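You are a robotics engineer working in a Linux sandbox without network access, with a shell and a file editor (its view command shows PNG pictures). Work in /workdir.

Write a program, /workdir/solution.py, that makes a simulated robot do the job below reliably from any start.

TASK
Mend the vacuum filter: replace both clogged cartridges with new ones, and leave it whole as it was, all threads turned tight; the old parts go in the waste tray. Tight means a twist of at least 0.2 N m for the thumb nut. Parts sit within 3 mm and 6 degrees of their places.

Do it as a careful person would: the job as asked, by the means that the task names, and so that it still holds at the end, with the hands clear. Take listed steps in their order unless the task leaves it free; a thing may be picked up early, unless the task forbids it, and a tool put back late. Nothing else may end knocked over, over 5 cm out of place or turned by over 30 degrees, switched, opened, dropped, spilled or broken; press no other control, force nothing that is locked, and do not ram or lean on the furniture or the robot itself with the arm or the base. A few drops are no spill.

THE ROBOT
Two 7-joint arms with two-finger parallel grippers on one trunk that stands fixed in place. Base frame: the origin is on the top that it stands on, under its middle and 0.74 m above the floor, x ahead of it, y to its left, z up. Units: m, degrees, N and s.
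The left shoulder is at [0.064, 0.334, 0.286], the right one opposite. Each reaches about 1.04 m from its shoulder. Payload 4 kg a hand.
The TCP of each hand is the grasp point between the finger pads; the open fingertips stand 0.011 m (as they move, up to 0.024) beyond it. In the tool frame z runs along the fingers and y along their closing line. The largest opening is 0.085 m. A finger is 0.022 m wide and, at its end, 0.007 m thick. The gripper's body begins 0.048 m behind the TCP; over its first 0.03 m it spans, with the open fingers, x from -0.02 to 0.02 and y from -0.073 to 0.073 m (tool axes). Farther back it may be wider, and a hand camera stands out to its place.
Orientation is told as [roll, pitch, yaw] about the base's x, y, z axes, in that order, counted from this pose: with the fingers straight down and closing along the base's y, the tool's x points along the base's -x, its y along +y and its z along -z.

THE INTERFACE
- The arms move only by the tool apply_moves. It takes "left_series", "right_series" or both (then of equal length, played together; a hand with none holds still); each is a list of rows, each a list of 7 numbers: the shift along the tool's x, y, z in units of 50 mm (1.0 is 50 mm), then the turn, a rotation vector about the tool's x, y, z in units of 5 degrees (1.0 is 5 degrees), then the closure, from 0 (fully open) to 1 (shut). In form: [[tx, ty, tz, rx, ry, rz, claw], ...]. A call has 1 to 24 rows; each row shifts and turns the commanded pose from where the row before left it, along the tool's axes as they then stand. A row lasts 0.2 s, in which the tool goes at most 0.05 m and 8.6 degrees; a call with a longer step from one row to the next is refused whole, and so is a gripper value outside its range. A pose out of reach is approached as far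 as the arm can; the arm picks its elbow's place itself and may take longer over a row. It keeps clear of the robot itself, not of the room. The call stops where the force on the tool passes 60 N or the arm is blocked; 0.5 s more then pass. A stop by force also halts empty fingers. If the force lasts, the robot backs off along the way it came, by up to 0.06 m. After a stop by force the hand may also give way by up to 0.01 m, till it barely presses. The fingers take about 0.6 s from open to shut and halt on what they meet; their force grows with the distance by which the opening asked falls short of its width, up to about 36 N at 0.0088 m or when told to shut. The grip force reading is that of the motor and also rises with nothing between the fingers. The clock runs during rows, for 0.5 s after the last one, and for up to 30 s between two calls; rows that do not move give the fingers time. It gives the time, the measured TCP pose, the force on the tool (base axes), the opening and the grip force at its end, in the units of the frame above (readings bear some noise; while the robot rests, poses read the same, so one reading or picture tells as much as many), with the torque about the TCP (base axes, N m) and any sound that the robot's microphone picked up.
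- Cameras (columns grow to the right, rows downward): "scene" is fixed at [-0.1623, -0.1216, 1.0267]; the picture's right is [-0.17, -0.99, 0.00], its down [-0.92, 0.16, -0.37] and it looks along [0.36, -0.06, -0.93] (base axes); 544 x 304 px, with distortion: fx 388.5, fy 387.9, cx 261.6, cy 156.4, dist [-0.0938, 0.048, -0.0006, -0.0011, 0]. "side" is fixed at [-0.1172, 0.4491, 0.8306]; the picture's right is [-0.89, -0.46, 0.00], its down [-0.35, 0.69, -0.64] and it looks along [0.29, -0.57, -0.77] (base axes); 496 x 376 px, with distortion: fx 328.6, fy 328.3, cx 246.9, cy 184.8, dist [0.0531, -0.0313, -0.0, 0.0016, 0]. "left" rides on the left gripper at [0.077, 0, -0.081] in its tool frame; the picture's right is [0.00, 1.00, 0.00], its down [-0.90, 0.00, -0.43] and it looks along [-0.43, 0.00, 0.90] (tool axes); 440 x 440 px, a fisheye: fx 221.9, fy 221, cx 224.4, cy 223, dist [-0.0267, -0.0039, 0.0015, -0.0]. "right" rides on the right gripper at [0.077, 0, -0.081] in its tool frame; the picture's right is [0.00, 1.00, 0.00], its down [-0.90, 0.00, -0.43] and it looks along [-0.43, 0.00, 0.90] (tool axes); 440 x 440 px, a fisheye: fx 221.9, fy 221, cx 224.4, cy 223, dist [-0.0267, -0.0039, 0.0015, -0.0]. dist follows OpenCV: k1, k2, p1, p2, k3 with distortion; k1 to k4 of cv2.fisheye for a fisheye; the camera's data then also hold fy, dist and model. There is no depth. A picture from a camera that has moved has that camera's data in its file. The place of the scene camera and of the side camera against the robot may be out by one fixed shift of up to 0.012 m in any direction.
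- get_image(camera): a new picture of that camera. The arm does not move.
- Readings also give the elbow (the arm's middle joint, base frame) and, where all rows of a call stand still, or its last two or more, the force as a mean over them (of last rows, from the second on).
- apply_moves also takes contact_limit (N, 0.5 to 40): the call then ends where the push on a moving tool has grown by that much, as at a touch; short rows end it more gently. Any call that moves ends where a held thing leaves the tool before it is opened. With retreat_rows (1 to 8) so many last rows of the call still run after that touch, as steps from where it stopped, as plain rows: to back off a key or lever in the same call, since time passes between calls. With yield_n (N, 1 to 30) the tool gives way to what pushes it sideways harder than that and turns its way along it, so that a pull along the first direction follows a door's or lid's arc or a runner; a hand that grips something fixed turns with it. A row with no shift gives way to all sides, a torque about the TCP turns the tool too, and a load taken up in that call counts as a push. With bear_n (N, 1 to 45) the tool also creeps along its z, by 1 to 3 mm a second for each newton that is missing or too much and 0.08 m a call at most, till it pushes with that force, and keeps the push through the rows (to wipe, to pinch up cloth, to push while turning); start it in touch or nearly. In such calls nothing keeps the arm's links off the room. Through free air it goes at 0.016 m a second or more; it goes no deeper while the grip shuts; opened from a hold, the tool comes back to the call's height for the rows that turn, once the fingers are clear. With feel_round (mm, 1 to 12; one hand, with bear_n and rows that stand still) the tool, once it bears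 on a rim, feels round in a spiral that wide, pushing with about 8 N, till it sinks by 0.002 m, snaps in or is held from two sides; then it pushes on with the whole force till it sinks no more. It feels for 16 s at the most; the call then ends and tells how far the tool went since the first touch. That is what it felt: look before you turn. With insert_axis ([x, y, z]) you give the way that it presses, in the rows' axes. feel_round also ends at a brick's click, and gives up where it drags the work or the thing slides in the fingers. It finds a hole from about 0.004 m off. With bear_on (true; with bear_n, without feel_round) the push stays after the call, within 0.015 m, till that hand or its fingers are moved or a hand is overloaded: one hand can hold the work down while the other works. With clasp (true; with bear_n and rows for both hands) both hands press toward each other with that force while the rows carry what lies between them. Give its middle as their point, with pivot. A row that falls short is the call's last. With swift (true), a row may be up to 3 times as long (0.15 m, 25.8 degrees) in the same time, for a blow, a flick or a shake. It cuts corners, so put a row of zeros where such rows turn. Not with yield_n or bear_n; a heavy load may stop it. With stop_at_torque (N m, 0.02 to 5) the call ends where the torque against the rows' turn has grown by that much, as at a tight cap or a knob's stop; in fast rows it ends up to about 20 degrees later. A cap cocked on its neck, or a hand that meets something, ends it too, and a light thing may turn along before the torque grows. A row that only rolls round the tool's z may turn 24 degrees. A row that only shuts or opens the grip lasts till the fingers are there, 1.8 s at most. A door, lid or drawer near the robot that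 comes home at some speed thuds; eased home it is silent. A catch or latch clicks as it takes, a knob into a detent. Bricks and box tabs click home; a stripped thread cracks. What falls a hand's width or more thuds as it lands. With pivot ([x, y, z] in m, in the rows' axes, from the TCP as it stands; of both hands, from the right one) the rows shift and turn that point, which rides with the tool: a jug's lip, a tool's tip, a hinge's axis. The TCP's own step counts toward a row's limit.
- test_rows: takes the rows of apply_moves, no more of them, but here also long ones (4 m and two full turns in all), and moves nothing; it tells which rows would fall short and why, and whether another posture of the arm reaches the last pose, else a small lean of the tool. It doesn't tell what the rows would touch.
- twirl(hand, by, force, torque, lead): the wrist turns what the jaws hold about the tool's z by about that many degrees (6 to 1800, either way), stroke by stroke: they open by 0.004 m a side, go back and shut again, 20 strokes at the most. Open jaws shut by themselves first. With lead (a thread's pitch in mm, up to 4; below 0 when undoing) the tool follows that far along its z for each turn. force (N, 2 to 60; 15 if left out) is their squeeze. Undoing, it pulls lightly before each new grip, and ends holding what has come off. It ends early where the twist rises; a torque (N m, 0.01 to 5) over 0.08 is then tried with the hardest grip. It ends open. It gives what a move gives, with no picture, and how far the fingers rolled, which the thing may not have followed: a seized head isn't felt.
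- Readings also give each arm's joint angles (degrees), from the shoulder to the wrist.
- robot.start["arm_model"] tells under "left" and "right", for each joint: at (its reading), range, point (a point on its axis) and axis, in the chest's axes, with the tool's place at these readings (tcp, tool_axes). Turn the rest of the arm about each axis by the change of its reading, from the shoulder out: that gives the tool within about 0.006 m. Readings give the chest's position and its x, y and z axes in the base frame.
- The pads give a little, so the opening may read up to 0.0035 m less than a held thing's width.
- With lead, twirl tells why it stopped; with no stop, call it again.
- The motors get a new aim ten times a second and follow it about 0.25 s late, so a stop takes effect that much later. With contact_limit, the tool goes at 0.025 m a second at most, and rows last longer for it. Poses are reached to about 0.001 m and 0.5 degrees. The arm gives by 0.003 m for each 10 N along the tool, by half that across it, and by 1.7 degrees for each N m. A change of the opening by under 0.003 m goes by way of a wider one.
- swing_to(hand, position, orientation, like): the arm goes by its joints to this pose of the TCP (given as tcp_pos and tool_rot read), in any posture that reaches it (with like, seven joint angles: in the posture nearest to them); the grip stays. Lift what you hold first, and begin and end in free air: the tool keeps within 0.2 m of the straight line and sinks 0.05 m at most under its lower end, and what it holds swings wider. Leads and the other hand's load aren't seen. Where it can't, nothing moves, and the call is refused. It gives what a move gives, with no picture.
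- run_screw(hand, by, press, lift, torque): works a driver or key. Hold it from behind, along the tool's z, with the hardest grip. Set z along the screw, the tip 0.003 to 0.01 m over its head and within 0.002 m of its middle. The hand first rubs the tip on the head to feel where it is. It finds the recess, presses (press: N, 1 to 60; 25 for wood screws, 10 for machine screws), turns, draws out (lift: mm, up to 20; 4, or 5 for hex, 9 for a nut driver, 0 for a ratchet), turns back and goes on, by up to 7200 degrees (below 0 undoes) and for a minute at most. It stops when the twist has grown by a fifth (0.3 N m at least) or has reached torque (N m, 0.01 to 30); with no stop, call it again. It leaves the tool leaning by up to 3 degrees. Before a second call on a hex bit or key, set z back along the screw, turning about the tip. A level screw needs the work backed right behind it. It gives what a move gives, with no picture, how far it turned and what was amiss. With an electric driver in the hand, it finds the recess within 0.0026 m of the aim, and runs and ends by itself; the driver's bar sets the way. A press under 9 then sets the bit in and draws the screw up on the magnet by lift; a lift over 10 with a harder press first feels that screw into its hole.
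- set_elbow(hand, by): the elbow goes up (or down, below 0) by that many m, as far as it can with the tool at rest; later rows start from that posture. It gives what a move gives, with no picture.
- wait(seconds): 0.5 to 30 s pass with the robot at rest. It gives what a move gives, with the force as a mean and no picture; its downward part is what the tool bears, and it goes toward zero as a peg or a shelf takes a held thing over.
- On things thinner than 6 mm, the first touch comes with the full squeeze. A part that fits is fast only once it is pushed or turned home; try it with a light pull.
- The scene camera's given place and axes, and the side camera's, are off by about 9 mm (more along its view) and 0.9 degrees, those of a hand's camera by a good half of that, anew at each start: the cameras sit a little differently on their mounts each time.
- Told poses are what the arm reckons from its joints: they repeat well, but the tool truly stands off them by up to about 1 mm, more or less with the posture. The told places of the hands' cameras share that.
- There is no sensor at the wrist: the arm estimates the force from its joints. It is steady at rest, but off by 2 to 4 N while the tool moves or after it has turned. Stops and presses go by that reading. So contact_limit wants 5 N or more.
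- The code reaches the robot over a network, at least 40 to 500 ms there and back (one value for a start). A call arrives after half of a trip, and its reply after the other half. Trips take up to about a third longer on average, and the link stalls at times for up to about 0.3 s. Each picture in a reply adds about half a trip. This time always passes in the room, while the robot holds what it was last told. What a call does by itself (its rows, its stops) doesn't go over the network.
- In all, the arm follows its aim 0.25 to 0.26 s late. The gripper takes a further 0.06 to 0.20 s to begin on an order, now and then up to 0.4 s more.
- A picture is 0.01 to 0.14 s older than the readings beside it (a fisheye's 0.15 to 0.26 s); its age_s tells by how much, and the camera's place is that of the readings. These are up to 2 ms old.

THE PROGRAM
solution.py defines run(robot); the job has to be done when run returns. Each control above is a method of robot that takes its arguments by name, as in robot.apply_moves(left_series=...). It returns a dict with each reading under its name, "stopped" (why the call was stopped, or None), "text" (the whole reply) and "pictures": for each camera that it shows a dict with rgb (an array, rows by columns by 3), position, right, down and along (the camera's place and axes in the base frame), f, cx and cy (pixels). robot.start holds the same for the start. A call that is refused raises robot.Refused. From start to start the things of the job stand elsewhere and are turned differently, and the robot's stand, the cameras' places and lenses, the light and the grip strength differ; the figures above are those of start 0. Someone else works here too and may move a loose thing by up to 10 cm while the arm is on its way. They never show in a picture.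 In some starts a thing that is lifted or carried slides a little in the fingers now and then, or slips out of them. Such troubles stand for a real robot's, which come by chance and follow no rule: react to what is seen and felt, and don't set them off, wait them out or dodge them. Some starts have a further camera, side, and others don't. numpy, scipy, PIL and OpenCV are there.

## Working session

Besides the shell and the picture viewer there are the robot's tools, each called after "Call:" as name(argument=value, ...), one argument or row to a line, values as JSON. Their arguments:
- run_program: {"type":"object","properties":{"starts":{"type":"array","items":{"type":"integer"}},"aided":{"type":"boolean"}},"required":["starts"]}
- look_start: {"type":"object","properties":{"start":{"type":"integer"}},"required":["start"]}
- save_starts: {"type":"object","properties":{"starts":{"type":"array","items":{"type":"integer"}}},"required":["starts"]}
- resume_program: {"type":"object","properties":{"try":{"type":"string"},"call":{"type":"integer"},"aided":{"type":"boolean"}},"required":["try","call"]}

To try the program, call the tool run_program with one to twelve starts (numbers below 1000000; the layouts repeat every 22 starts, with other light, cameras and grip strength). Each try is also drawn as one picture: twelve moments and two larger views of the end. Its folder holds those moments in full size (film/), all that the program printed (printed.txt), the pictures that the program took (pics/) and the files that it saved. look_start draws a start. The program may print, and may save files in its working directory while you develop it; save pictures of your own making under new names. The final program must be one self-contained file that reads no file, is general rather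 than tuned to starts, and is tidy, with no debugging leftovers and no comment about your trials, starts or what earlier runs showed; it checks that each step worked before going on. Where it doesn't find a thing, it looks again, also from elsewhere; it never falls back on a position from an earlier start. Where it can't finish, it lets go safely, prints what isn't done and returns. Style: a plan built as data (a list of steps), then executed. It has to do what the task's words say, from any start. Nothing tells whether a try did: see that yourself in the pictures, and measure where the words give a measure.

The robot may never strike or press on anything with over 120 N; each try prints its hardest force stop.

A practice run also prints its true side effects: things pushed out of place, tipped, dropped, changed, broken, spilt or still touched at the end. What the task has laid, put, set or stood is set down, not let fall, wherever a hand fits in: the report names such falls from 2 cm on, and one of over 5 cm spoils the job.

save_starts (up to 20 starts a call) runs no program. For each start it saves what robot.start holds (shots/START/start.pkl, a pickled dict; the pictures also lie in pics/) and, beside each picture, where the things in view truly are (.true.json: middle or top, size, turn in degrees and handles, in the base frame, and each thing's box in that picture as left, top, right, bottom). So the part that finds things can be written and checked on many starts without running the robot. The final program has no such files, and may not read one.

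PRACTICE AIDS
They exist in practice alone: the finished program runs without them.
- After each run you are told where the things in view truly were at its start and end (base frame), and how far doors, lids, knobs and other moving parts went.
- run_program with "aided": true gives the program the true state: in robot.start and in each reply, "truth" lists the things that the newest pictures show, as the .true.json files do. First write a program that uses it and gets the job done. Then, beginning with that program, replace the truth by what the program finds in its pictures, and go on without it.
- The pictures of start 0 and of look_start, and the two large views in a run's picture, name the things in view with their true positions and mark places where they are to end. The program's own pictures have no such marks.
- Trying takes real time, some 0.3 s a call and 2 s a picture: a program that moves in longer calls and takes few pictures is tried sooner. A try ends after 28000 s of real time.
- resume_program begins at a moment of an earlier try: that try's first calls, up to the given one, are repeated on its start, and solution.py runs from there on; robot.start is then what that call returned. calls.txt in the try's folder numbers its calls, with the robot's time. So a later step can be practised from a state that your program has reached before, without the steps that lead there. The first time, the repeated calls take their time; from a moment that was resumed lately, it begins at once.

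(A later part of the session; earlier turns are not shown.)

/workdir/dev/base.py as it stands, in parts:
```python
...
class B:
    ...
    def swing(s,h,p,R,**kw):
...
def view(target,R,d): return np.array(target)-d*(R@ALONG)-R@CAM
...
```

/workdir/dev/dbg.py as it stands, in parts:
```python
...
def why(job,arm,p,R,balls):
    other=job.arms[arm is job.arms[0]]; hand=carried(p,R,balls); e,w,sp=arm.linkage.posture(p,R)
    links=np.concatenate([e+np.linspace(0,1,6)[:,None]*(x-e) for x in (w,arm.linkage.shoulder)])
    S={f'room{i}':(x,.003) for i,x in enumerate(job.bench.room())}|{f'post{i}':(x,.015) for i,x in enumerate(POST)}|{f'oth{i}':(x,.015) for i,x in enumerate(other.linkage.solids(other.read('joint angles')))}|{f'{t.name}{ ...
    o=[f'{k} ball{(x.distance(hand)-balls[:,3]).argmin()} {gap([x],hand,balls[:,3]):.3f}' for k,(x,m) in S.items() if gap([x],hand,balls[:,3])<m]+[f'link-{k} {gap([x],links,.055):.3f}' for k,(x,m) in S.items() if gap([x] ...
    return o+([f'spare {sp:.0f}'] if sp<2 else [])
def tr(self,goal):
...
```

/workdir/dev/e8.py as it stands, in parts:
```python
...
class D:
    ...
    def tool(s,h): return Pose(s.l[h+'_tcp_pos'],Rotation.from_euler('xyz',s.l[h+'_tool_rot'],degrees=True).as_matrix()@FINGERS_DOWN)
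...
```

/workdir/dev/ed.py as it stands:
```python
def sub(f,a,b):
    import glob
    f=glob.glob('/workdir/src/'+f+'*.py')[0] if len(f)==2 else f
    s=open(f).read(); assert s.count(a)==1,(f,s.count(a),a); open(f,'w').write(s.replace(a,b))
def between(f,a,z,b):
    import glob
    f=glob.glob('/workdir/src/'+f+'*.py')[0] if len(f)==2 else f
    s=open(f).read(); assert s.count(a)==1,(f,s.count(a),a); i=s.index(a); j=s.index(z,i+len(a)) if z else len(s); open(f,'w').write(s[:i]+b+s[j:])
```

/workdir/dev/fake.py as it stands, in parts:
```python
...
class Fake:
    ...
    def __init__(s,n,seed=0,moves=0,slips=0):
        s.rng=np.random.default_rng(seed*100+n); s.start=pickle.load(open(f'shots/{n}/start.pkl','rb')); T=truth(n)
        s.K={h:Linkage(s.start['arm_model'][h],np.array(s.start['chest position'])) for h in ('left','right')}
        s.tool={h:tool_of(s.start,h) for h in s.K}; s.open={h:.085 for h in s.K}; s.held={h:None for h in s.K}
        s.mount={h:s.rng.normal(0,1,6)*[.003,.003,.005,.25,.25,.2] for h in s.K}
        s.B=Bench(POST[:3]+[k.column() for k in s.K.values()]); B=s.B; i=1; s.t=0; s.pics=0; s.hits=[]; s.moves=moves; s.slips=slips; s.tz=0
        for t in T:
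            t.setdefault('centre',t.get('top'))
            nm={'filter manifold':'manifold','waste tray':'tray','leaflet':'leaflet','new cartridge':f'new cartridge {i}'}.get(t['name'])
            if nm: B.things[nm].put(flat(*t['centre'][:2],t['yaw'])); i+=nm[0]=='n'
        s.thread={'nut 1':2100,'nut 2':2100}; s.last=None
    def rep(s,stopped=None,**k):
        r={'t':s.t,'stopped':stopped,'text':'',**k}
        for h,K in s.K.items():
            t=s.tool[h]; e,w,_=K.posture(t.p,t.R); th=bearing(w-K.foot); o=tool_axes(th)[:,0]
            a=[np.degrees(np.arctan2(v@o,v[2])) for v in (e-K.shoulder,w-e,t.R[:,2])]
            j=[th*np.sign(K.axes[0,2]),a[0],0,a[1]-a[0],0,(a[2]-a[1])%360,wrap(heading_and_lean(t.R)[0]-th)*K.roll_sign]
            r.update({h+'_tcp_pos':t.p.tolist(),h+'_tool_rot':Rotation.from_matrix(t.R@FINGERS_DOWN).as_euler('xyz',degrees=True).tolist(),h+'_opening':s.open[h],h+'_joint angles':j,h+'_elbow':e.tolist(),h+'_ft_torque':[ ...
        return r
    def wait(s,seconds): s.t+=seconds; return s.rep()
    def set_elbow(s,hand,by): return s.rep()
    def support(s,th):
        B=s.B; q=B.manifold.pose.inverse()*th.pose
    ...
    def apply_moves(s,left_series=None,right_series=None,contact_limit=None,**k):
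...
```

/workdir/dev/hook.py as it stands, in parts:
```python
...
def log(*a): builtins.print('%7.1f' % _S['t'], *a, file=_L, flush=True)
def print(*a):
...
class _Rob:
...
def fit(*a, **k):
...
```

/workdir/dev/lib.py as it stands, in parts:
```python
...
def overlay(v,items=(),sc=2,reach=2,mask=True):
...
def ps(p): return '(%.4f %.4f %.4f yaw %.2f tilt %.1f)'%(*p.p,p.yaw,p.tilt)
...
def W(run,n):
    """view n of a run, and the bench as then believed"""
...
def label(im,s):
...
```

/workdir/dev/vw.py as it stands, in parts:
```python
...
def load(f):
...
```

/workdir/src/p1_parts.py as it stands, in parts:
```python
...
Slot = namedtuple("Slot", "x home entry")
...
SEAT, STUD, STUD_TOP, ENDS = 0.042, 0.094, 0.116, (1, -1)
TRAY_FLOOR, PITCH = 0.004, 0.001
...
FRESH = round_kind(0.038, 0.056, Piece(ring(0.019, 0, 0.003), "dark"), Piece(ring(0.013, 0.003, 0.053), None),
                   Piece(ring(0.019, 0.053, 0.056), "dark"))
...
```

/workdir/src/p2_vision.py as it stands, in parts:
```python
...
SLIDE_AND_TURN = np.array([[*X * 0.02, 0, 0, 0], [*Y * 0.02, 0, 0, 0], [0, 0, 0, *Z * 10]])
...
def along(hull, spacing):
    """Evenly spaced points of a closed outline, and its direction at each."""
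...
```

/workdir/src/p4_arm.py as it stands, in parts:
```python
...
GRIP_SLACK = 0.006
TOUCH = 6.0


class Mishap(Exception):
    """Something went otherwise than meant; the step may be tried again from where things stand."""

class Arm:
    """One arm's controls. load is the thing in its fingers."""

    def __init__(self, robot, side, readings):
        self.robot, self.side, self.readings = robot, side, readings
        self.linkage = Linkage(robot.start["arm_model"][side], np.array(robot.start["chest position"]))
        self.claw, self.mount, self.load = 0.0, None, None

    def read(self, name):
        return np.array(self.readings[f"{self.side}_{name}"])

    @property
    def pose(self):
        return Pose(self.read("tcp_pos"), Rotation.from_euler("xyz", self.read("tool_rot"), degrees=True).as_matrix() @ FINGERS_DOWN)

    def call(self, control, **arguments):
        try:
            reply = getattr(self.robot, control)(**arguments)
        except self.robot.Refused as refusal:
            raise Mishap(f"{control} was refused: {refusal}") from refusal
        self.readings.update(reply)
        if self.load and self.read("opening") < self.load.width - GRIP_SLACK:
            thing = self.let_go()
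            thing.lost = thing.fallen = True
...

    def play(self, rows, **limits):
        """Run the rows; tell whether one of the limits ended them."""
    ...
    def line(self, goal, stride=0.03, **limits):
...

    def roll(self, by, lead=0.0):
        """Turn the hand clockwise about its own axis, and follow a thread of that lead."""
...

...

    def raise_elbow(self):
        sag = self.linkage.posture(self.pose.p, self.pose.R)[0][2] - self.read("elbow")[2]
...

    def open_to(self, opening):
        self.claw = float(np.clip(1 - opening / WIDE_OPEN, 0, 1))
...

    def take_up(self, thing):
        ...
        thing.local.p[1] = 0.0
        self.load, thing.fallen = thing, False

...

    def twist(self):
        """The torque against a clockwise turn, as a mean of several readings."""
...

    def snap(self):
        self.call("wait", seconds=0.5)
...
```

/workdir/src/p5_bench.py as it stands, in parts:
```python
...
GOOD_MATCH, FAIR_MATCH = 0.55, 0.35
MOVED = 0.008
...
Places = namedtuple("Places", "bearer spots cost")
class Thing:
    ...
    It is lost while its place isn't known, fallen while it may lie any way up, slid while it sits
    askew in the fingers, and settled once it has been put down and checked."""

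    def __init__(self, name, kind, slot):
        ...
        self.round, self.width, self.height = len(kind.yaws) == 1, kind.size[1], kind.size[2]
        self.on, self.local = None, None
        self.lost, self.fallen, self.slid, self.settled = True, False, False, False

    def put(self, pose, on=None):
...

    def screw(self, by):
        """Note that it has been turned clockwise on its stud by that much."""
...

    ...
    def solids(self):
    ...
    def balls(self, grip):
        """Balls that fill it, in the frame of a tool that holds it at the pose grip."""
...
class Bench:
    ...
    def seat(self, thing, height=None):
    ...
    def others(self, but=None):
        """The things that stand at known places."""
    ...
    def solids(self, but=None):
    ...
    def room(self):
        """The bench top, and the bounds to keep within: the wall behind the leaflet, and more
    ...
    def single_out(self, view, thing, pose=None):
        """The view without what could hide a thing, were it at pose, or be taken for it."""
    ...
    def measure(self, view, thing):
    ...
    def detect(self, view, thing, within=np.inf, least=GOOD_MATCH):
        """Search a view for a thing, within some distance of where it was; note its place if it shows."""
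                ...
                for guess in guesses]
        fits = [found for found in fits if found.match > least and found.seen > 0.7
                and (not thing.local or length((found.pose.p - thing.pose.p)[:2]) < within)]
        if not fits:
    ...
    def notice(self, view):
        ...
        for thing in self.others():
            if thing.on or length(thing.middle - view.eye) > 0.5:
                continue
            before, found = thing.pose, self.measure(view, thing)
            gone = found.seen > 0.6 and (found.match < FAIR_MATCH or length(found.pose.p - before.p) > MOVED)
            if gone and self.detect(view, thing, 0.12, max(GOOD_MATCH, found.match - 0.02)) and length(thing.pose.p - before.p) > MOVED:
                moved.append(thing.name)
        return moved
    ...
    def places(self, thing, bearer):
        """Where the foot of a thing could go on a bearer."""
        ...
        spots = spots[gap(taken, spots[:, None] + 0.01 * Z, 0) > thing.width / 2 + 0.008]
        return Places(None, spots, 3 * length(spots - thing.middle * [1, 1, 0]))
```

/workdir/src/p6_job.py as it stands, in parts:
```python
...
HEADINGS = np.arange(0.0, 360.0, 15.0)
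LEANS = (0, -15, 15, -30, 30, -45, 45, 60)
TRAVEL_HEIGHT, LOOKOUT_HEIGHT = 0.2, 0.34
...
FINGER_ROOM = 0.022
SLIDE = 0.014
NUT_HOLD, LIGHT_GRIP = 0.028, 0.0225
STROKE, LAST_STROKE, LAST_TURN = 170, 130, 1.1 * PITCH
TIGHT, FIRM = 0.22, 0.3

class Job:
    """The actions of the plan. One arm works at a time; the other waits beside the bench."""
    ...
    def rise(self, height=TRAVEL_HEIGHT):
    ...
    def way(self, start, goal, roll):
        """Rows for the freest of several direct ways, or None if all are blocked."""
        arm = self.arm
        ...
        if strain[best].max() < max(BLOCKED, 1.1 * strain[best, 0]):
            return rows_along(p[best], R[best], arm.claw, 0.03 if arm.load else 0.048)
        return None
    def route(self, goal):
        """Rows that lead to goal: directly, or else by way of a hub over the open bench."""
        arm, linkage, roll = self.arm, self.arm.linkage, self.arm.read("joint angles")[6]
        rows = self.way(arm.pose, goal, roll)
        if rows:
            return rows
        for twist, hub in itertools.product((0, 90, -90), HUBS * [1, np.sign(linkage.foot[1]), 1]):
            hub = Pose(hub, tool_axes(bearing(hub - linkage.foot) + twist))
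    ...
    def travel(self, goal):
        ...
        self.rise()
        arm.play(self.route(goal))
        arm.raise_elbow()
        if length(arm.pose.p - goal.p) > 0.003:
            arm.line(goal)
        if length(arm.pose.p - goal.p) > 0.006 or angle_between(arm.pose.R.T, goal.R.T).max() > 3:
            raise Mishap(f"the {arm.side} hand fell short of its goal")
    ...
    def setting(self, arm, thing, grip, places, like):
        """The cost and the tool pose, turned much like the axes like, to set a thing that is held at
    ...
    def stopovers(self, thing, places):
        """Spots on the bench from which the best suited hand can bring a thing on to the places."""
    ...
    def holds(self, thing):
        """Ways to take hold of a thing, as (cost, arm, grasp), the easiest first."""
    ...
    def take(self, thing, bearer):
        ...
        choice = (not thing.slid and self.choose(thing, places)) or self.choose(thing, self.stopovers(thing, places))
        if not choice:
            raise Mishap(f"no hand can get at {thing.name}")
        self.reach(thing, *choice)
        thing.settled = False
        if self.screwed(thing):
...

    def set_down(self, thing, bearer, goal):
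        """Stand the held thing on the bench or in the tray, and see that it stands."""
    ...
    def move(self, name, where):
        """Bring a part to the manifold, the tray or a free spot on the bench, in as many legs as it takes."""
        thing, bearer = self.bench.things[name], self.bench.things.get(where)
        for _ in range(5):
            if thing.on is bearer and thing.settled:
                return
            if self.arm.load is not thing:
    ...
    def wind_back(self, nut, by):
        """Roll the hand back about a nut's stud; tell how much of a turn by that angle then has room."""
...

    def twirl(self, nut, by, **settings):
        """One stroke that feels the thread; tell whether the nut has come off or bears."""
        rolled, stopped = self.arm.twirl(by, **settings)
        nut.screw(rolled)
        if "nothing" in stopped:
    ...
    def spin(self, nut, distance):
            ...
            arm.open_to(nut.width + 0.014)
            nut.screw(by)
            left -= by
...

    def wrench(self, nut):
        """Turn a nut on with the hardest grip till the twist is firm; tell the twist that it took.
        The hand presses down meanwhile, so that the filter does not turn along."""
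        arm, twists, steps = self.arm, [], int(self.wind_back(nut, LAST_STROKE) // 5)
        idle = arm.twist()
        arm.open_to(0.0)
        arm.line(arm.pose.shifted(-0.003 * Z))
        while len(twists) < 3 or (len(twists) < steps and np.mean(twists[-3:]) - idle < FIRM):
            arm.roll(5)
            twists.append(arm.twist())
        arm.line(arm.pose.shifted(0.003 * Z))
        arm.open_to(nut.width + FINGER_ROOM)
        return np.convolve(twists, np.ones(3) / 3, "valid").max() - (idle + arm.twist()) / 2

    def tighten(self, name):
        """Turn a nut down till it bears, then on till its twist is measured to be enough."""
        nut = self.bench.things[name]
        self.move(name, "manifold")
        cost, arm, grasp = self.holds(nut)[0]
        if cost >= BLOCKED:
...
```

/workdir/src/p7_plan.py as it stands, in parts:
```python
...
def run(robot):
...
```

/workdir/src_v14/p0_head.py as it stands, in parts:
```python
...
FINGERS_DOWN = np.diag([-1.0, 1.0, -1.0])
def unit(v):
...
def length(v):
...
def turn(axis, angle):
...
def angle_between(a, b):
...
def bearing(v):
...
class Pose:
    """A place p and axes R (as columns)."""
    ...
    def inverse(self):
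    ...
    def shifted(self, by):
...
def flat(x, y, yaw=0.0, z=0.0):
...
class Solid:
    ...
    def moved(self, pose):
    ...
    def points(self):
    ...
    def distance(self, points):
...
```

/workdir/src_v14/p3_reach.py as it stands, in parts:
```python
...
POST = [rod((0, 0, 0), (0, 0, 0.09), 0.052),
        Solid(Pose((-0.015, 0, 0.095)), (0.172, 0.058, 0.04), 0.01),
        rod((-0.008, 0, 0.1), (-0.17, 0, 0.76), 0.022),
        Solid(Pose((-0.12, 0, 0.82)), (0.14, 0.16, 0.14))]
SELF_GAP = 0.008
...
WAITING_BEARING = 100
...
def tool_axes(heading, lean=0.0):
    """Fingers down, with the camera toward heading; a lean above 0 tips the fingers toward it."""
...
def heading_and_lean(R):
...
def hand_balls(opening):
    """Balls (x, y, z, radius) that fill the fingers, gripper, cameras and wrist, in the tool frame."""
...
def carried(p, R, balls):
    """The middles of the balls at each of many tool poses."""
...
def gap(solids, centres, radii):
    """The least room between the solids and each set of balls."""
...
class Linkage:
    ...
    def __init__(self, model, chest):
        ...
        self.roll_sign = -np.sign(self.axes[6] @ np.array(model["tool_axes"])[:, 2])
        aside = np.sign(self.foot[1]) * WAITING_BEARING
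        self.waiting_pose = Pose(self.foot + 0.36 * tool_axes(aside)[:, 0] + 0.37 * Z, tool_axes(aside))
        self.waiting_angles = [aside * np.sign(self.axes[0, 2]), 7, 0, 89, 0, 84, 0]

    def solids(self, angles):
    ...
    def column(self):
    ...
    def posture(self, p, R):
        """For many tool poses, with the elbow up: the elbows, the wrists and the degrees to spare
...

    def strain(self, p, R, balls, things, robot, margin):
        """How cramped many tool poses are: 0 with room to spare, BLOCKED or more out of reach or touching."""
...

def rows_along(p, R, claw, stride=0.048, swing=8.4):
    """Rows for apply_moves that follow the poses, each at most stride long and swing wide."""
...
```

```bash
cd /workdir/dev && cat > /tmp/a.py <<'E'
from lib import *
ims=[]
for n in (1,2,3,4,5,6):
    v,B=W('016:13',n); t=B.leaflet; P=flat(.408,.173,-87)
    f=fit([B.single_out(v,t,P)],t.kind.outline,P,SLIDE_AND_TURN,(6,4,3,2),True)
    print(n,v.picture['side'],v.tool.p,round(v.tool.yaw),ps(f.pose),round(f.match,2),round(f.seen,2))
    ims.append(label(overlay(B.single_out(v,t,P),[(t.kind.outline,P)],1),str(n)))
cv2.imwrite('../v/a.png',np.vstack([np.hstack(ims[:3]),np.hstack(ims[3:])]))
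E
PYTHONPATH=. python3 /tmp/a.py
```

```text
Traceback (most recent call last):
  File "/tmp/a.py", line 1, in <module>
    from lib import *
  File "/workdir/dev/lib.py", line 3, in <module>
    from vw import sheet,load
  File "/workdir/dev/vw.py", line 1, in <module>
    import cv2,numpy as np,pickle,sys
ModuleNotFoundError: No module named 'cv2'
```

View /workdir/v/a.png

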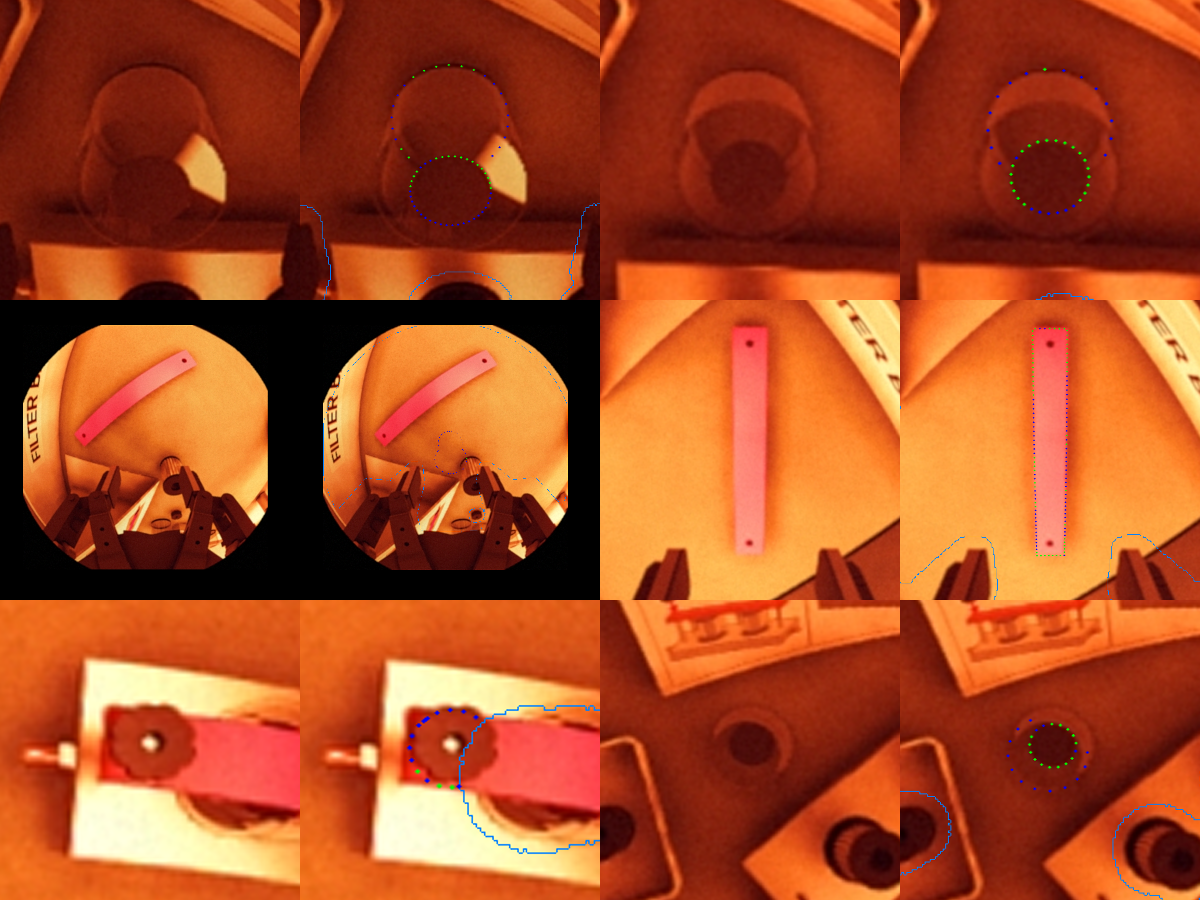

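```bash
cd /workdir/dev && python3 - < /tmp/a.py
```

```text
1 right [0.26   0.0161 0.3401] 180 (0.4107 0.1703 0.0000 yaw -87.50 tilt 0.0) 0.96 0.68
2 right [ 0.1276 -0.0792  0.3409] 165 (0.4095 0.1692 0.0000 yaw -87.57 tilt 0.0) 0.98 0.59
3 right [0.0588 0.1494 0.3415] -30 (0.4061 0.1755 0.0000 yaw -87.54 tilt 0.0) 1.0 0.42
4 right [ 0.1906 -0.1026  0.34  ] 0 (0.4062 0.1737 0.0000 yaw -87.46 tilt 0.0) 0.97 0.5
5 right [0.1842 0.1333 0.3397] 165 (0.4100 0.1698 0.0000 yaw -87.53 tilt 0.0) 0.95 0.6
6 right [-0.0064 -0.08    0.34  ] -15 (0.4048 0.1737 0.0000 yaw -87.60 tilt 0.0) 1.0 0.34
```

View /workdir/v/a.png

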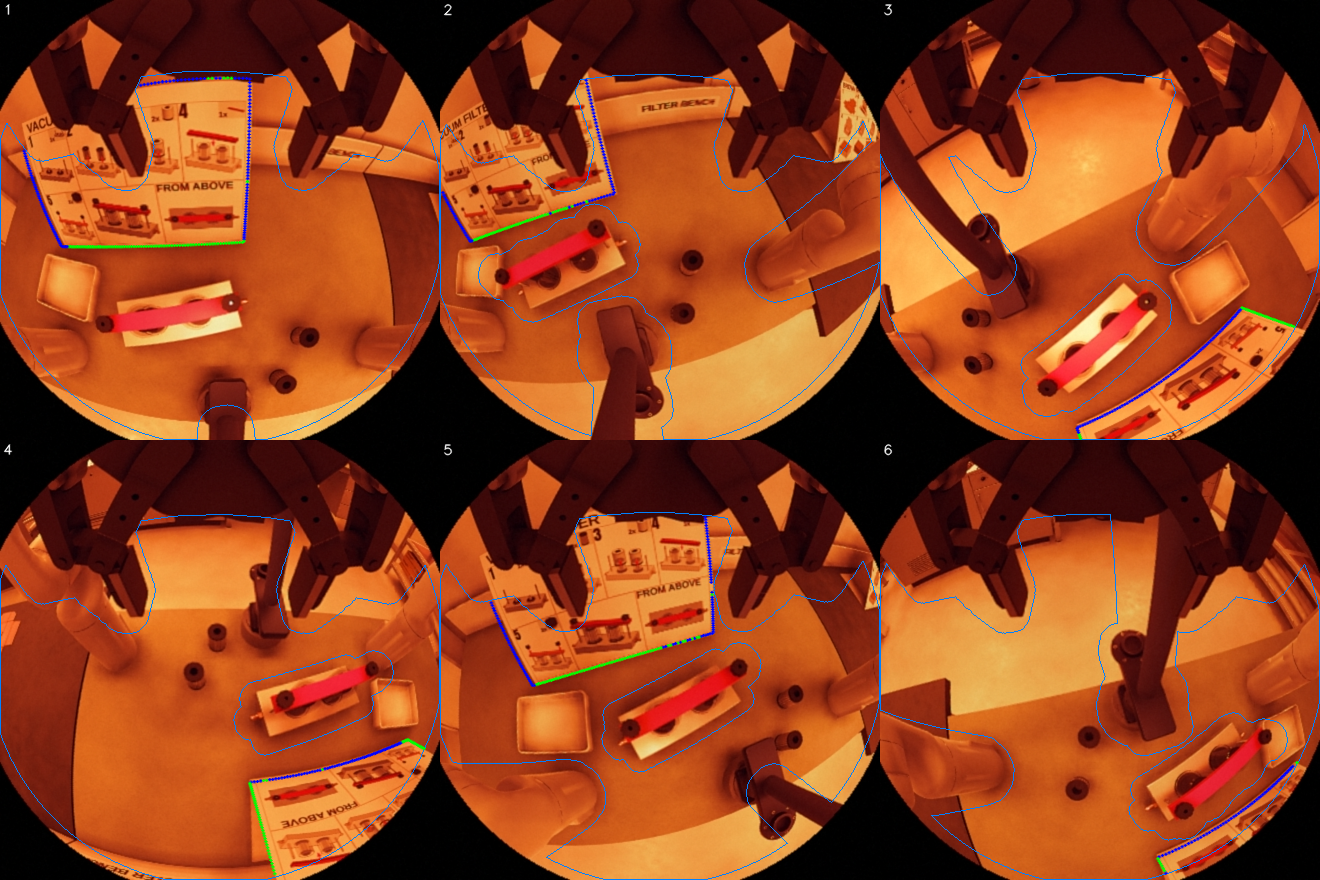

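```bash
cd /workdir/dev && cat > st.py <<'E'
from fake import *
def why(job,arm,p,R,balls,but=None):
    other=job.arms[arm is job.arms[0]]; hand=carried(p,R,balls); P=arm.linkage.posture(p,R); e,w,sp=P[0],P[1],P[2]
    links=np.concatenate([e+np.linspace(0,1,6)[:,None]*(x-e) for x in (w,arm.linkage.shoulder)])
    oa=other.read('joint angles') if arm is job.arm else other.linkage.waiting_angles
    S={f'room{i}':(x,.003) for i,x in enumerate(job.bench.room())}|{f'post{i}':(x,SELF_GAP) for i,x in enumerate(POST)}|{f'oth{i}':(x,SELF_GAP) for i,x in enumerate(other.linkage.solids(oa))}|{f'{t.name}.{i}':(x,.003) for t in job.bench.others(but) for i,x in enumerate(t.solids())}|{'col':(arm.linkage.column(),SELF_GAP)}
    o=[f'{k} b{(x.distance(hand)-balls[:,3]).argmin()} {gap([x],hand,balls[:,3])-m:.3f}' for k,(x,m) in S.items() if gap([x],hand,balls[:,3])<m]+[f'link-{k} {gap([x],links,.06+SELF_GAP):.3f}' for k,(x,m) in S.items() if gap([x],links,.06+SELF_GAP)<0 and k!='col']
    return o+([f'spare {sp:.0f}'] if sp<2 else [])
def real(run,step):
    d=pickle.load(open('/workdir/runs/%s/state%02d.dat'%(run.replace(':','_start'),step),'rb'))
    class R: start={**d['readings'],'arm_model':d['arm_model']}
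    job=Job(R); st=d['state']; obj = {**job.bench.things, **{a.side: a for a in job.arms}, None: None}
    for n, x in st['things'].items():
        t = obj[n]; t.on = obj[x['on']]; t.local = x['local'] and Pose(*x['local']); vars(t).update(x['flags']); t.slot = x['slot'] and Slot(*x['slot'])
    for a in job.arms: a.claw, a.mount, l = st['arms'][a.side]; a.load = obj[l]
    job.arm = obj[st['arm']]; job.bench.wall = st['wall']; return job
E
python3 - <<'E'
from st import *
job=real('016:7',15); B=job.bench; print(job.arm.side,[a.read('joint angles') for a in job.arms])
for n in (1,2):
  t=B.things[f'new cartridge {n}']; print(t.pose.p)
  for c,arm,g in job.holds(t)[:5]:
    pl=B.places(t,B.manifold); so=job.stopovers(t,pl)
    print(round(c,1),arm.side,np.round(heading_and_lean(g.R)),[why(job,arm,g.p+s*(.2-g.p[2])*Z,g.R,hand_balls(.06),t) for s in (0,.4,1)],round(job.setting(arm,t,g.inverse()*t.pose,so,g.R)[0],1))
E
python3 fake.py 7 | uniq -c
```

```text
right [array([ 64.2,  54. , -27.1,  59. ,  22.5,  71.8,  16.2]), array([ 20.1, -12.2, 109.7,  89.6,  11.7,  86.5, -11. ])]
[ 0.1562 -0.3333  0.    ]
107.8 right [-15. -30.] [['spare 1'], [], []] 2.7
124.6 right [-15. -45.] [['bowl 1.0 b12 -0.005'], [], []] 2.9
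129.1 left [  0. -15.] [['new cartridge 2.0 b10 -0.006'], [], []] 2.5
136.8 left [ 45. -30.] [['bowl 1.0 b20 -0.000', 'new cartridge 2.0 b10 -0.008'], [], ['oth1 b12 -0.006']] 2.7
142.3 left [-120.   45.] [['oth0 b2 -0.002', 'bowl 1.0 b12 -0.005', 'new cartridge 2.0 b4 -0.009'], ['oth0 b2 -0.002'], ['oth0 b2 -0.002']] 3.1
[ 0.1407 -0.2702  0.    ]
2.6 left [ 60. -15.] [[], [], []] 1.7
3.6 left [ 45. -30.] [[], [], []] 1.7
3.8 right [ 45. -30.] [[], [], []] 1.2
4.2 right [ 90. -45.] [[], [], []] 1.6
4.5 left [-120.   45.] [[], [], []] 4.7
      1 unscrew the first thumb nut: new cartridge 2 has been moved
      1 nut 2 is tight: 0.33 N m
      1 nut 1 is tight: 0.33 N m
      1 7 OK r0 r1 r0 r3 r0 r1 r0 l3 l5 l4 l4 l4 l4 r4 r4 l8 r8 l4 l4 l4 l5 l5 l2 l2 l1  sim 1108 cpu 56 []
```

```bash
cd /workdir/dev && python3 - <<'E'
from ed import *
sub('p3','''        self.waiting_angles = [aside * np.sign(self.axes[0, 2]), 7, 0, 89, 0, 84, 0]
''','''        self.waiting_angles = self.angles(self.waiting_pose)
''')
sub('p3','''    def strain(self, p, R, balls, things''','''    def angles(self, pose):
        """The joint angles that reach a tool pose with the elbow up."""
        elbow, wrist, _ = self.posture(pose.p, pose.R)
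        around = bearing(wrist - self.foot)
        out = tool_axes(around)[:, 0]
        upper, fore = (np.degrees(np.arctan2(link @ out, link[2])) for link in (elbow - self.shoulder, wrist - elbow))
        hand = (turn(Z, around) @ turn(Y, fore)).T @ pose.R @ turn(Z, 180)
        wrist_angles = Rotation.from_matrix(hand).as_euler("ZYZ", degrees=True) * [self.wrist_sign, 1, -self.roll_sign]
        return np.r_[around * np.sign(self.axes[0, 2]), upper, 0, fore - upper, wrist_angles]

    def strain(self, p, R, balls, things''')
sub('p3','''        aside = np.sign(self.foot[1]) * WAITING_BEARING
''','''        self.wrist_sign = np.sign(self.axes[4] @ (self.points[5] - self.points[3]))
        aside = np.sign(self.foot[1]) * WAITING_BEARING
''')
between('p3','def rows_along(',None,'''def stations(p, R, stride, swing):
    """Evenly spaced poses along a way, at most stride apart and turned by swing; the first is its start."""
    turns = Rotation.from_matrix(R)
    steps = (turns[:-1].inv() * turns[1:]).as_rotvec(degrees=True)
    effort = np.r_[0, np.cumsum(np.maximum(length(np.diff(p, axis=0)) / stride, length(steps) / swing) + 1e-6)]
    at = np.interp(np.linspace(0, effort[-1], int(np.ceil(effort[-1])) + 1), effort, np.arange(len(p)))
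    index = np.minimum(at.astype(int), len(p) - 2)
    return [Pose(p[i] + share * (p[i + 1] - p[i]), R[i] @ turn(steps[i], share)) for i, share in zip(index, at - index)]


def rows_along(p, R, claw, stride):
    """Rows for apply_moves that follow the poses."""
    poses = stations(p, R, stride, 8.4)
    moves = [a.inverse() * b for a, b in zip(poses, poses[1:])]
    return [np.r_[move.p / 0.05, Rotation.from_matrix(move.R).as_rotvec(degrees=True) / 5, claw].tolist() for move in moves]


''')
E
python3 - <<'E'
from st import *
job=real('016:7',15)
rng=np.random.default_rng(0)
for a in job.arms:
    K=a.linkage; M=a.robot.start['arm_model'][a.side]; print(K.waiting_angles)
    for _ in range(3):
        P=Pose(K.foot+[.3,rng.uniform(-.2,.2),.2],tool_axes(rng.uniform(-150,150),rng.uniform(-40,40))); q=K.angles(P); m=Pose()
        for pt,ax,ch in zip(K.points,K.axes,q-K.at): m=m*Pose(pt,turn(ax,ch))*Pose(-pt)
        t=m*Pose(np.array(M['tcp'])+a.robot.start['chest position'],np.array(M['tool_axes'])); print(q.round(),(t.p-P.p).round(3),angle_between(t.R.T,P.R.T).round(1))
E
cat > x2.py <<'E'
def run(robot):
    rob = _Rob(robot); job = _S['job'] = Job(rob); B = job.bench; _S['truth'] = robot.start['truth']; i = 1
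    for t in _S['truth']:
        nm = {'filter manifold': 'manifold', 'waste tray': 'tray', 'leaflet': 'leaflet', 'new cartridge': f'new cartridge {i}'}.get(t['name'])
        if nm: B.things[nm].put(flat(*t.get('centre', t.get('top'))[:2], t['yaw'])); i += nm[0] == 'n'
    B.wall = B.leaflet.solids()[0].points()[:, 0].max()
    def go(arm, goal, stride):
        K = arm.linkage
        for P in stations(*K.way(arm.pose, goal, arm.read('joint angles')[6], 0.26, 0, 1), stride, 120)[1:]:
            t0 = _S['t']; q = K.angles(P); q0 = arm.read('joint angles'); d = length(P.p - arm.pose.p)
            try:
                r = arm.call('swing_to', hand=arm.side, position=P.p.tolist(), orientation=Rotation.from_matrix(P.R @ FINGERS_DOWN).as_euler('xyz', degrees=True).tolist(), like=q.tolist())
                log('SW', arm.side[0], 'dt %.1f d %.2f dq %.0f' % (_S['t'] - t0, d, abs(q - q0).max()), q.round(), (arm.read('joint angles') - q).round(), ((arm.pose.p - P.p) * 1e3).round(1), r['stopped'])
            except Mishap as m: log('SW', m); arm.line(P)
    for arm in job.arms:
        job.arm, foot = arm, arm.linkage.foot
        job.rise(0.38); arm.line(Pose(foot + 0.24 * unit((arm.pose.p - foot) * [1, 1, 0]) + 0.38 * Z, arm.pose.R))
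    R, L = job.arms
    go(L, L.linkage.waiting_pose, 0.2); job.arm = R
    go(R, Pose([0.18, 0.05, 0.2], tool_axes(170)), 0.2)
    go(R, Pose([0.2, 0.25, 0.2], tool_axes(10)), 0.3)
    go(R, R.linkage.waiting_pose, 0.2); job.arm = L
    go(L, Pose([0.15, -0.1, 0.2], tool_axes(-150, 20)), 0.3)
    go(L, Pose([0.2, 0.0, 0.22], tool_axes(0)), 0.3)
    go(L, L.linkage.waiting_pose, 0.4)
E
cd .. && python3 dev/build.py extra=dev/x2.py
```

```text
[-100.        6.3554    0.       88.0709   -0.       85.5736    0.    ]
[-18.  23.   0. 113. -29.  72. -35.] [0.001 0.001 0.   ] [0. 0. 0.]
[-49.  32.   0.  94. -19.  82. 151.] [0.001 0.001 0.   ] [0. 0. 0.]
[  5.   6.   0. 122.  -4.  50.  67.] [-0.     0.001 -0.   ] [0. 0. 0.]
[-100.        6.3393    0.       88.0764   -0.       85.5842   -0.    ]
[-53.  33.   0.  97. -26.  82. -31.] [ 0.001 -0.001  0.   ] [0.2 0.  0.2]
[-29.  24.   0. 101.  -4.  74. 170.] [ 0.001 -0.001  0.   ] [0.2 0.  0.2]
[  26.   12.    0.  115.    3.   56. -136.] [-0.001 -0.001  0.   ] [0.2 0.  0.2]
```

Call:
run_program(
  starts=[18],
  aided=true,
)

```text
start 18: the program ran to its end; ended at 83 s after 24 calls; force stops 0; side effects: none; picture: runs/017_start18/film.png
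truly, at the start (base frame, m): filter manifold middle [0.175, 0.089, 0.058], turned -80.0 degrees; new cartridge middle [0.181, -0.142, 0.028], turned -79.0 degrees; filter bowl middle [0.167, 0.13, 0.064], turned -80.0 degrees; new cartridge middle [-0.014, -0.109, 0.028], turned -126.0 degrees; filter bowl middle [0.182, 0.048, 0.064], turned -80.0 degrees; filter yoke middle [0.175, 0.089, 0.104], turned -80.0 degrees; thumb nut middle [0.158, 0.182, 0.119], turned -80.0 degrees; thumb nut middle [0.191, -0.004, 0.119], turned -80.0 degrees; clogged cartridge middle [0.167, 0.13, 0.063], turned -80.0 degrees; clogged cartridge middle [0.182, 0.048, 0.063], turned -80.0 degrees; waste tray top [0.268, 0.417, 0.004], turned -87.0 degrees; leaflet middle [0.416, 0.065, 0.133], turned -90.0 degrees; waste tray middle [0.268, 0.417, 0.015], turned -87.0 degrees; door lever middle [0.464, 0.861, 0.281], turned to -0.0 degrees (shut 0.0, open 40.0)
truly, at the end (base frame, m): filter manifold middle [0.175, 0.089, 0.058], turned -80.0 degrees; new cartridge middle [0.181, -0.142, 0.028], turned -79.0 degrees; filter bowl middle [0.167, 0.13, 0.064], turned -80.0 degrees; new cartridge middle [-0.014, -0.109, 0.028], turned -126.0 degrees; filter bowl middle [0.182, 0.048, 0.064], turned -80.0 degrees; filter yoke middle [0.175, 0.089, 0.104], turned -80.0 degrees; thumb nut middle [0.158, 0.182, 0.119], turned -80.0 degrees; thumb nut middle [0.191, -0.004, 0.119], turned -80.0 degrees; clogged cartridge middle [0.167, 0.13, 0.063], turned -80.0 degrees; clogged cartridge middle [0.182, 0.048, 0.063], turned -80.0 degrees; waste tray top [0.268, 0.417, 0.004], turned -87.0 degrees; brown mailer left inner wall middle [-0.019, -0.807, 0.002], turned to 0.0 degrees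 (shut 90.0, open 0.0); brown mailer left wall top middle [-0.019, -0.834, 0.002], turned to -0.0 degrees (shut 90.0, open 0.0); brown mailer left outer wall middle [-0.019, -0.862, 0.002], turned to -0.0 degrees (shut 90.0, open 0.0); brown mailer left back ear middle [0.056, -0.868, 0.002], turned to 0.0 degrees (shut 90.0, open 0.0); brown mailer left front ear middle [-0.094, -0.868, 0.002], turned to -0.0 degrees (shut 90.0, open 0.0)
truly, parts that move: door lever turns from 0 (shut) to 40 (open) degrees: -0 at the start, -0 to -0 on the way, -0 at the end; brown mailer left inner wall turns from 90 (shut) to 0 (open) degrees: 0 at the start, 0 to 0 on the way, 0 at the end; brown mailer left wall top turns from 90 (shut) to 0 (open) degrees: -0 at the start, -0 to -0 on the way, -0 at the end; brown mailer left outer wall turns from 90 (shut) to 0 (open) degrees: -0 at the start, -0 to -0 on the way, -0 at the end; brown mailer left back ear turns from 90 (shut) to 0 (open) degrees: 0 at the start, 0 to 0 on the way, 0 at the end; brown mailer left lid wing turns from 90 (shut) to 0 (open) degrees: 0 at the start, 0 to 0 on the way, 0 at the end; brown mailer left front ear turns from 90 (shut) to 0 (open) degrees: -0 at the start, -0 to -0 on the way, -0 at the end
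```

```bash
cd /workdir; python3 dev/lg.py 017:18 0 1000 SW
```

```text
8.5 SW l dt 4.0 d .13 dq 55 [ -53. -7. . 100. -. 87. -104.] [ 2. -. 2. . . -. -.] [ .3 -.1 -.5] None
12.3 SW l dt 3.8 d .13 dq 53 [-82. -7. . 100. -. 86. -52.] [ 4. -. 4. . . . -.] [.2 .9 .1] None
16.3 SW l dt 4.0 d .13 dq 52 [-100. 6. . 88. . 86. -.] [ 2. -. 3. . -1. . 1.] [-.2 .4 .1] None
18.4 SW r dt 2.1 d .13 dq 18 [ 65. 2. . 107. -. 70. 113.] [-4. . -4. -. . . .] [-.1 . .3] None
20.3 SW r dt 1.9 d .13 dq 16 [ 72. 19. . 105. -. 56. 98.] [-1. . -1. -. . . -.] [-.2 .4 -.3] None
25.7 SW r dt 5.4 d .10 dq 82 [75. 31. . 85. -. 64. 15.] [-1. . -1. -. . . -.] [-.2 .2 -.2] None
31.0 SW r dt 5.3 d .10 dq 82 [ 76. 44. . 61. . 75. -66.] [-. -. . -. -. . .] [-.4 .1 -.1] None
34.0 SW r dt 3.0 d .19 dq 39 [ 70. 19. . 99. -. 62. -55.] [-2. -. -2. . 1. -. -1.] [ .1 -.4 .3] None
36.1 SW r dt 2.1 d .18 dq 22 [ 53. -3. . 119. -. 64. -44.] [ 3. -. 3. . -. -. 1.] [-.2 -.5 -.1] None
39.1 SW r dt 3.0 d .19 dq 45 [ 11. -5. . 115. -. 69. -33.] [ 4. -. 4. . . . -.] [ .1 -.3 .4] None
42.1 SW r dt 3.0 d .19 dq 46 [-32. -6. . 111. -. 75. -22.] [ 2. . 2. -. . . -.] [-.1 -.6 .5] None
45.2 SW r dt 3.1 d .19 dq 44 [-74. -7. . 107. -. 80. -11.] [ 3. . 3. -. . . .] [-.8 -.4 -.2] None
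48.3 SW r dt 3.1 d .17 dq 29 [-100. 6. . 88. . 86. .] [ 4. -. 5. . -1. -. 1.] [1. .4 . ] None
51.2 SW l dt 2.9 d .25 dq 37 [-60. -6. . 110. -2. 72. 24.] [-2. . -2. -. . . .] [ .1 -.1 . ] None
54.5 SW l dt 3.3 d .27 dq 51 [-12. -4. . 116. -8. 61. 47.] [-3. . -3. . -. -. .] [ .1 -.7 .2] None
57.6 SW l dt 3.1 d .27 dq 49 [ 34. -2. . 122. -16. 54. 71.] [-11. . -11. -. -. . .] [ .4 -.6 -.1] None
60.6 SW l dt 3.0 d .24 dq 41 [ 64. 23. . 103. -24. 55. 100.] [-1. . -1. -. . . -.] [-.3 -.3 -.5] None
66.3 SW l dt 5.7 d .09 dq 89 [ 66. 17. . 106. -2. 47. 11.] [-1. -. -1. -. . . -.] [-.4 -.1 .7] None
71.3 SW l dt 5.0 d .08 dq 78 [ 67. 13. . 109. . 58. -67.] [ 1. -. 1. . -. -. 1.] [ .2 -.5 -.3] None
74.7 SW l dt 3.4 d .28 dq 51 [ 17. -4. . 117. -. 66. -44.] [-. -. . . -. -. 1.] [-.4 .4 -.1] None
79.0 SW l dt 4.3 d .29 dq 68 [-51. -6. . 110. -. 76. -22.] [ 4. -. 4. . . -. .] [-.2 .2 -.4] None
82.3 SW l dt 3.3 d .28 dq 54 [-100. 6. . 88. . 86. .] [ 7. -. 8. . -1. -. 1.] [-.5 .6 -.1] None
```

```bash
cd /workdir/dev && python3 - <<'E'
from ed import *
sub('p4','''class Arm:
''','''class Refusal(Mishap):
    """The robot refused a call, and nothing moved."""


class Arm:
''')
sub('p4','raise Mishap(f"{control} was refused','raise Refusal(f"{control} was refused')
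between('p4','    def raise_elbow(','    def open_to(','')
sub('p4','''    def roll(self, by''','''    def swing(self, goal):
        """Go to a near pose by the joints, which keeps the elbow up; or straight, if that is refused."""
        orientation = Rotation.from_matrix(goal.R @ FINGERS_DOWN).as_euler("xyz", degrees=True)
        try:
            stopped = self.call("swing_to", hand=self.side, position=goal.p.tolist(), orientation=orientation.tolist(),
                                like=self.linkage.angles(goal).tolist())["stopped"]
        except Refusal:
            stopped = self.line(goal)
        if stopped:
            raise Mishap(f"the {self.side} arm was stopped: {stopped}")

    def roll(self, by''')
between('p4','    def twist(','    def snap(','''    def notch(self):
        """Turn the hand a little clockwise; tell the torque against that."""
        self.roll(NOTCH)
        return self.call("wait", seconds=0.5)[f"{self.side}_ft_torque"][2]

''')
sub('p4','TOUCH = 6.0\n','TOUCH = 6.0\nNOTCH = 5\n')
sub('p6','"""Rows for the freest of several direct ways, or None if all are blocked."""','"""Poses along the freest of several direct ways, or None if all are blocked."""')
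sub('p6','return rows_along(p[best], R[best], arm.claw, 0.03 if arm.load else 0.048)','return stations(p[best], R[best], 0.2 if strain[best].max() < 0.5 else 0.1, 100)[1:]')
sub('p6','"""Rows that lead to goal','"""Poses that lead to goal')
sub('p6','''        rows = self.way(arm.pose, goal, roll)
        if rows:
            return rows
''','''        direct = self.way(arm.pose, goal, roll)
        if direct:
            return direct
''')
sub('p6','''        arm.play(self.route(goal))
        arm.raise_elbow()
        if length(arm.pose.p - goal.p) > 0.003:
            arm.line(goal)
''','''        for pose in self.route(goal):
            arm.swing(pose)
''')
sub('p6','LEANS = (0, -15, 15, -30, 30, -45, 45, 60)','LEANS = range(-50, 61, 10)')
sub('p6','TIGHT, FIRM = 0.22, 0.3','TIGHT, FIRM, AMPLE = 0.22, 0.3, 0.55')
between('p6','    def wrench(','    def tighten(','''    def wrench(self, nut):
        """Turn a nut on with the hardest grip, till the twist is ample or the fingers ride over its lobes;
        tell the twist that it took. The hand presses down meanwhile, so that the filter does not turn along."""
        arm, notches = self.arm, int(self.wind_back(nut, STROKE) // NOTCH)
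        idle = np.mean([arm.notch() for _ in range(4)])
        arm.open_to(0.0)
        arm.line(arm.pose.shifted(-0.003 * Z))
        twists, openings, most = [0.0, 0.0], [], 0.0
        for _ in range(notches - 4):
            twists.append(arm.notch() - idle)
            openings.append(arm.read("opening"))
            most = max(most, np.mean(twists[-3:]))
            if most > (FIRM if openings[-1] - min(openings) > 0.0015 else AMPLE):
                break
        arm.line(arm.pose.shifted(0.003 * Z))
        arm.open_to(nut.width + FINGER_ROOM)
        return most

''')
sub('p6','''    def twirl(self, nut, by, **settings):''','''    def note_stroke(self, nut, by):
        """Note how far down its stud a stroke has brought a nut, and that it now stands under the hand."""
        manifold = self.bench.manifold
        self.bench.seat(nut, np.clip(nut.local.p[2] - by / 360 * PITCH, nut.slot.home, STUD_TOP))
        manifold.put(manifold.pose.shifted((self.arm.pose.p - nut.pose.p) * [1, 1, 0]))

    def twirl(self, nut, by, **settings):''')
sub('p6','nut.screw(rolled)','self.note_stroke(nut, rolled)')
sub('p6','nut.screw(by)','self.note_stroke(nut, by)')
between('p5','    def screw(','    @property','')
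# moved threshold
sub('p5','''            if thing.on or length(thing.middle - view.eye) > 0.5:
                continue
            before, found = thing.pose, self.measure(view, thing)
            gone = found.seen > 0.6 and (found.match < FAIR_MATCH or length(found.pose.p - before.p) > MOVED)
            if gone and self.detect(view, thing, 0.12, max(GOOD_MATCH, found.match - 0.02)) and length(thing.pose.p - before.p) > MOVED:
''','''            distance = length(thing.middle - view.eye)
            if thing.on or distance > 0.5:
                continue
            before, found, blur = thing.pose, self.measure(view, thing), max(MOVED, 0.04 * distance)
            gone = found.seen > 0.6 and (found.match < FAIR_MATCH or length(found.pose.p - before.p) > blur)
            if gone and self.detect(view, thing, 0.12, max(GOOD_MATCH, found.match - 0.02)) and length(thing.pose.p - before.p) > blur:
''')
sub('p5','found.seen > 0.7\n','found.seen > (0.5 if thing is self.leaflet else 0.7)\n')
# berth
sub('p5','''        self.on, self.local = None, None
''','''        self.on, self.local, self.berth = None, None, 2 * (kind is FRESH)
''')
sub('p5','''and settled once it has been put down and checked."""''','''and settled once it has been put down and checked. berth tells how much it
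    matters to keep other things away from it."""''')
sub('p5','''        return Places(None, spots, 3 * length(spots - thing.middle * [1, 1, 0]))''','''        crowding = sum(other.berth * np.maximum(1 - length(spots - other.middle) / 0.2, 0) for other in self.others(thing))
        return Places(None, spots, 3 * length(spots - thing.middle * [1, 1, 0]) + crowding)''')
sub('p4','self.load, thing.fallen = thing, False','self.load, thing.fallen, thing.berth = thing, False, 0')
sub('p6','''        if not choice:
            raise Mishap(f"no hand can get at {thing.name}")
''','''        if not choice:
            self.make_way(thing)
            raise Mishap(f"no hand could get at {thing.name}")
''')
sub('p6','''    def set_down(self, thing, bearer, goal):''','''    def make_way(self, thing):
        """Move the nearest loose part farther from a thing that is hemmed in."""
        thing.berth = HEMMED_IN
        loose = [other for other in self.bench.others() if other.slot and not other.on and other.berth < HEMMED_IN]
        if loose:
            nearest = min(loose, key=lambda other: other.solids()[0].distance(thing.middle))
            nearest.settled = False
            self.move(nearest.name, "bench")

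    def set_down(self, thing, bearer, goal):''')
sub('p6','SLIDE = 0.014\n','SLIDE = 0.014\nHEMMED_IN = 12\n')
sub('p6','''        thing, bearer = self.bench.things[name], self.bench.things.get(where)
''','''        thing, bearer = self.bench.things[name], self.bench.things.get(where)
        if self.arm.load not in (None, thing):
            self.move(self.arm.load.name, "bench")
''')
F='/workdir/dev/fake.py'
sub(F,"    def set_elbow(s,hand,by): return s.rep()\n","""    def swing_to(s,hand,position,orientation,like):
        g=Pose(position,Rotation.from_euler('xyz',orientation,degrees=True).as_matrix()@FINGERS_DOWN); t=s.tool[hand]; K=s.K[hand]; q0=K.angles(t); t0=s.t; M=s.start['arm_model'][hand]; P=[]
        if abs(like[6]-q0[6])>170 or abs(like[6])>172: s.hits.append('roll jump')
        for q in np.linspace(q0,like,8)[1:-1]:
            m=Pose()
            for pt,ax,ch in zip(K.points,K.axes,q-K.at): m=m*Pose(pt,turn(ax,ch))*Pose(-pt)
            P.append(m*Pose(np.array(M['tcp'])+s.start['chest position'],Rotation.from_matrix(M['tool_axes']).as_matrix()))
        P=[t,*P,g]; r=s.apply_moves(**{hand+'_series':rows_along(np.array([x.p for x in P]),np.array([x.R for x in P]),1. if s.held[hand] else 1-s.open[hand]/.085,.04)[:24]})
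        s.t=t0+1+abs(like-q0).max()/19; return r
""")
E
python3 fake.py 7 18 | uniq -c
```

```text
      1 unscrew the first thumb nut: new cartridge 2 has been moved
      1 nut 2 is tight: 0.50 N m
      1 nut 1 is tight: 0.50 N m
      1 7 OK r0 r1 r0 r3 r0 r1 r0 l3 l5 r4 r4 r4 r4 r4 r4 l8 l8 r4 r4 r4 l5 r5 r2 r2 r1  sim 1388 cpu 65 []
      1 nut 2 is tight: 0.50 N m
      1 nut 1 is tight: 0.50 N m
      1 18 OK r0 r1 r0 r3 r0 r0 r0 l3 l4 r4 r4 r4 r4 r4 r4 l4 r8 r4 r4 r4 l5 r5 r2 r2 r1  sim 1341 cpu 60 ['hand-nut 1']
```

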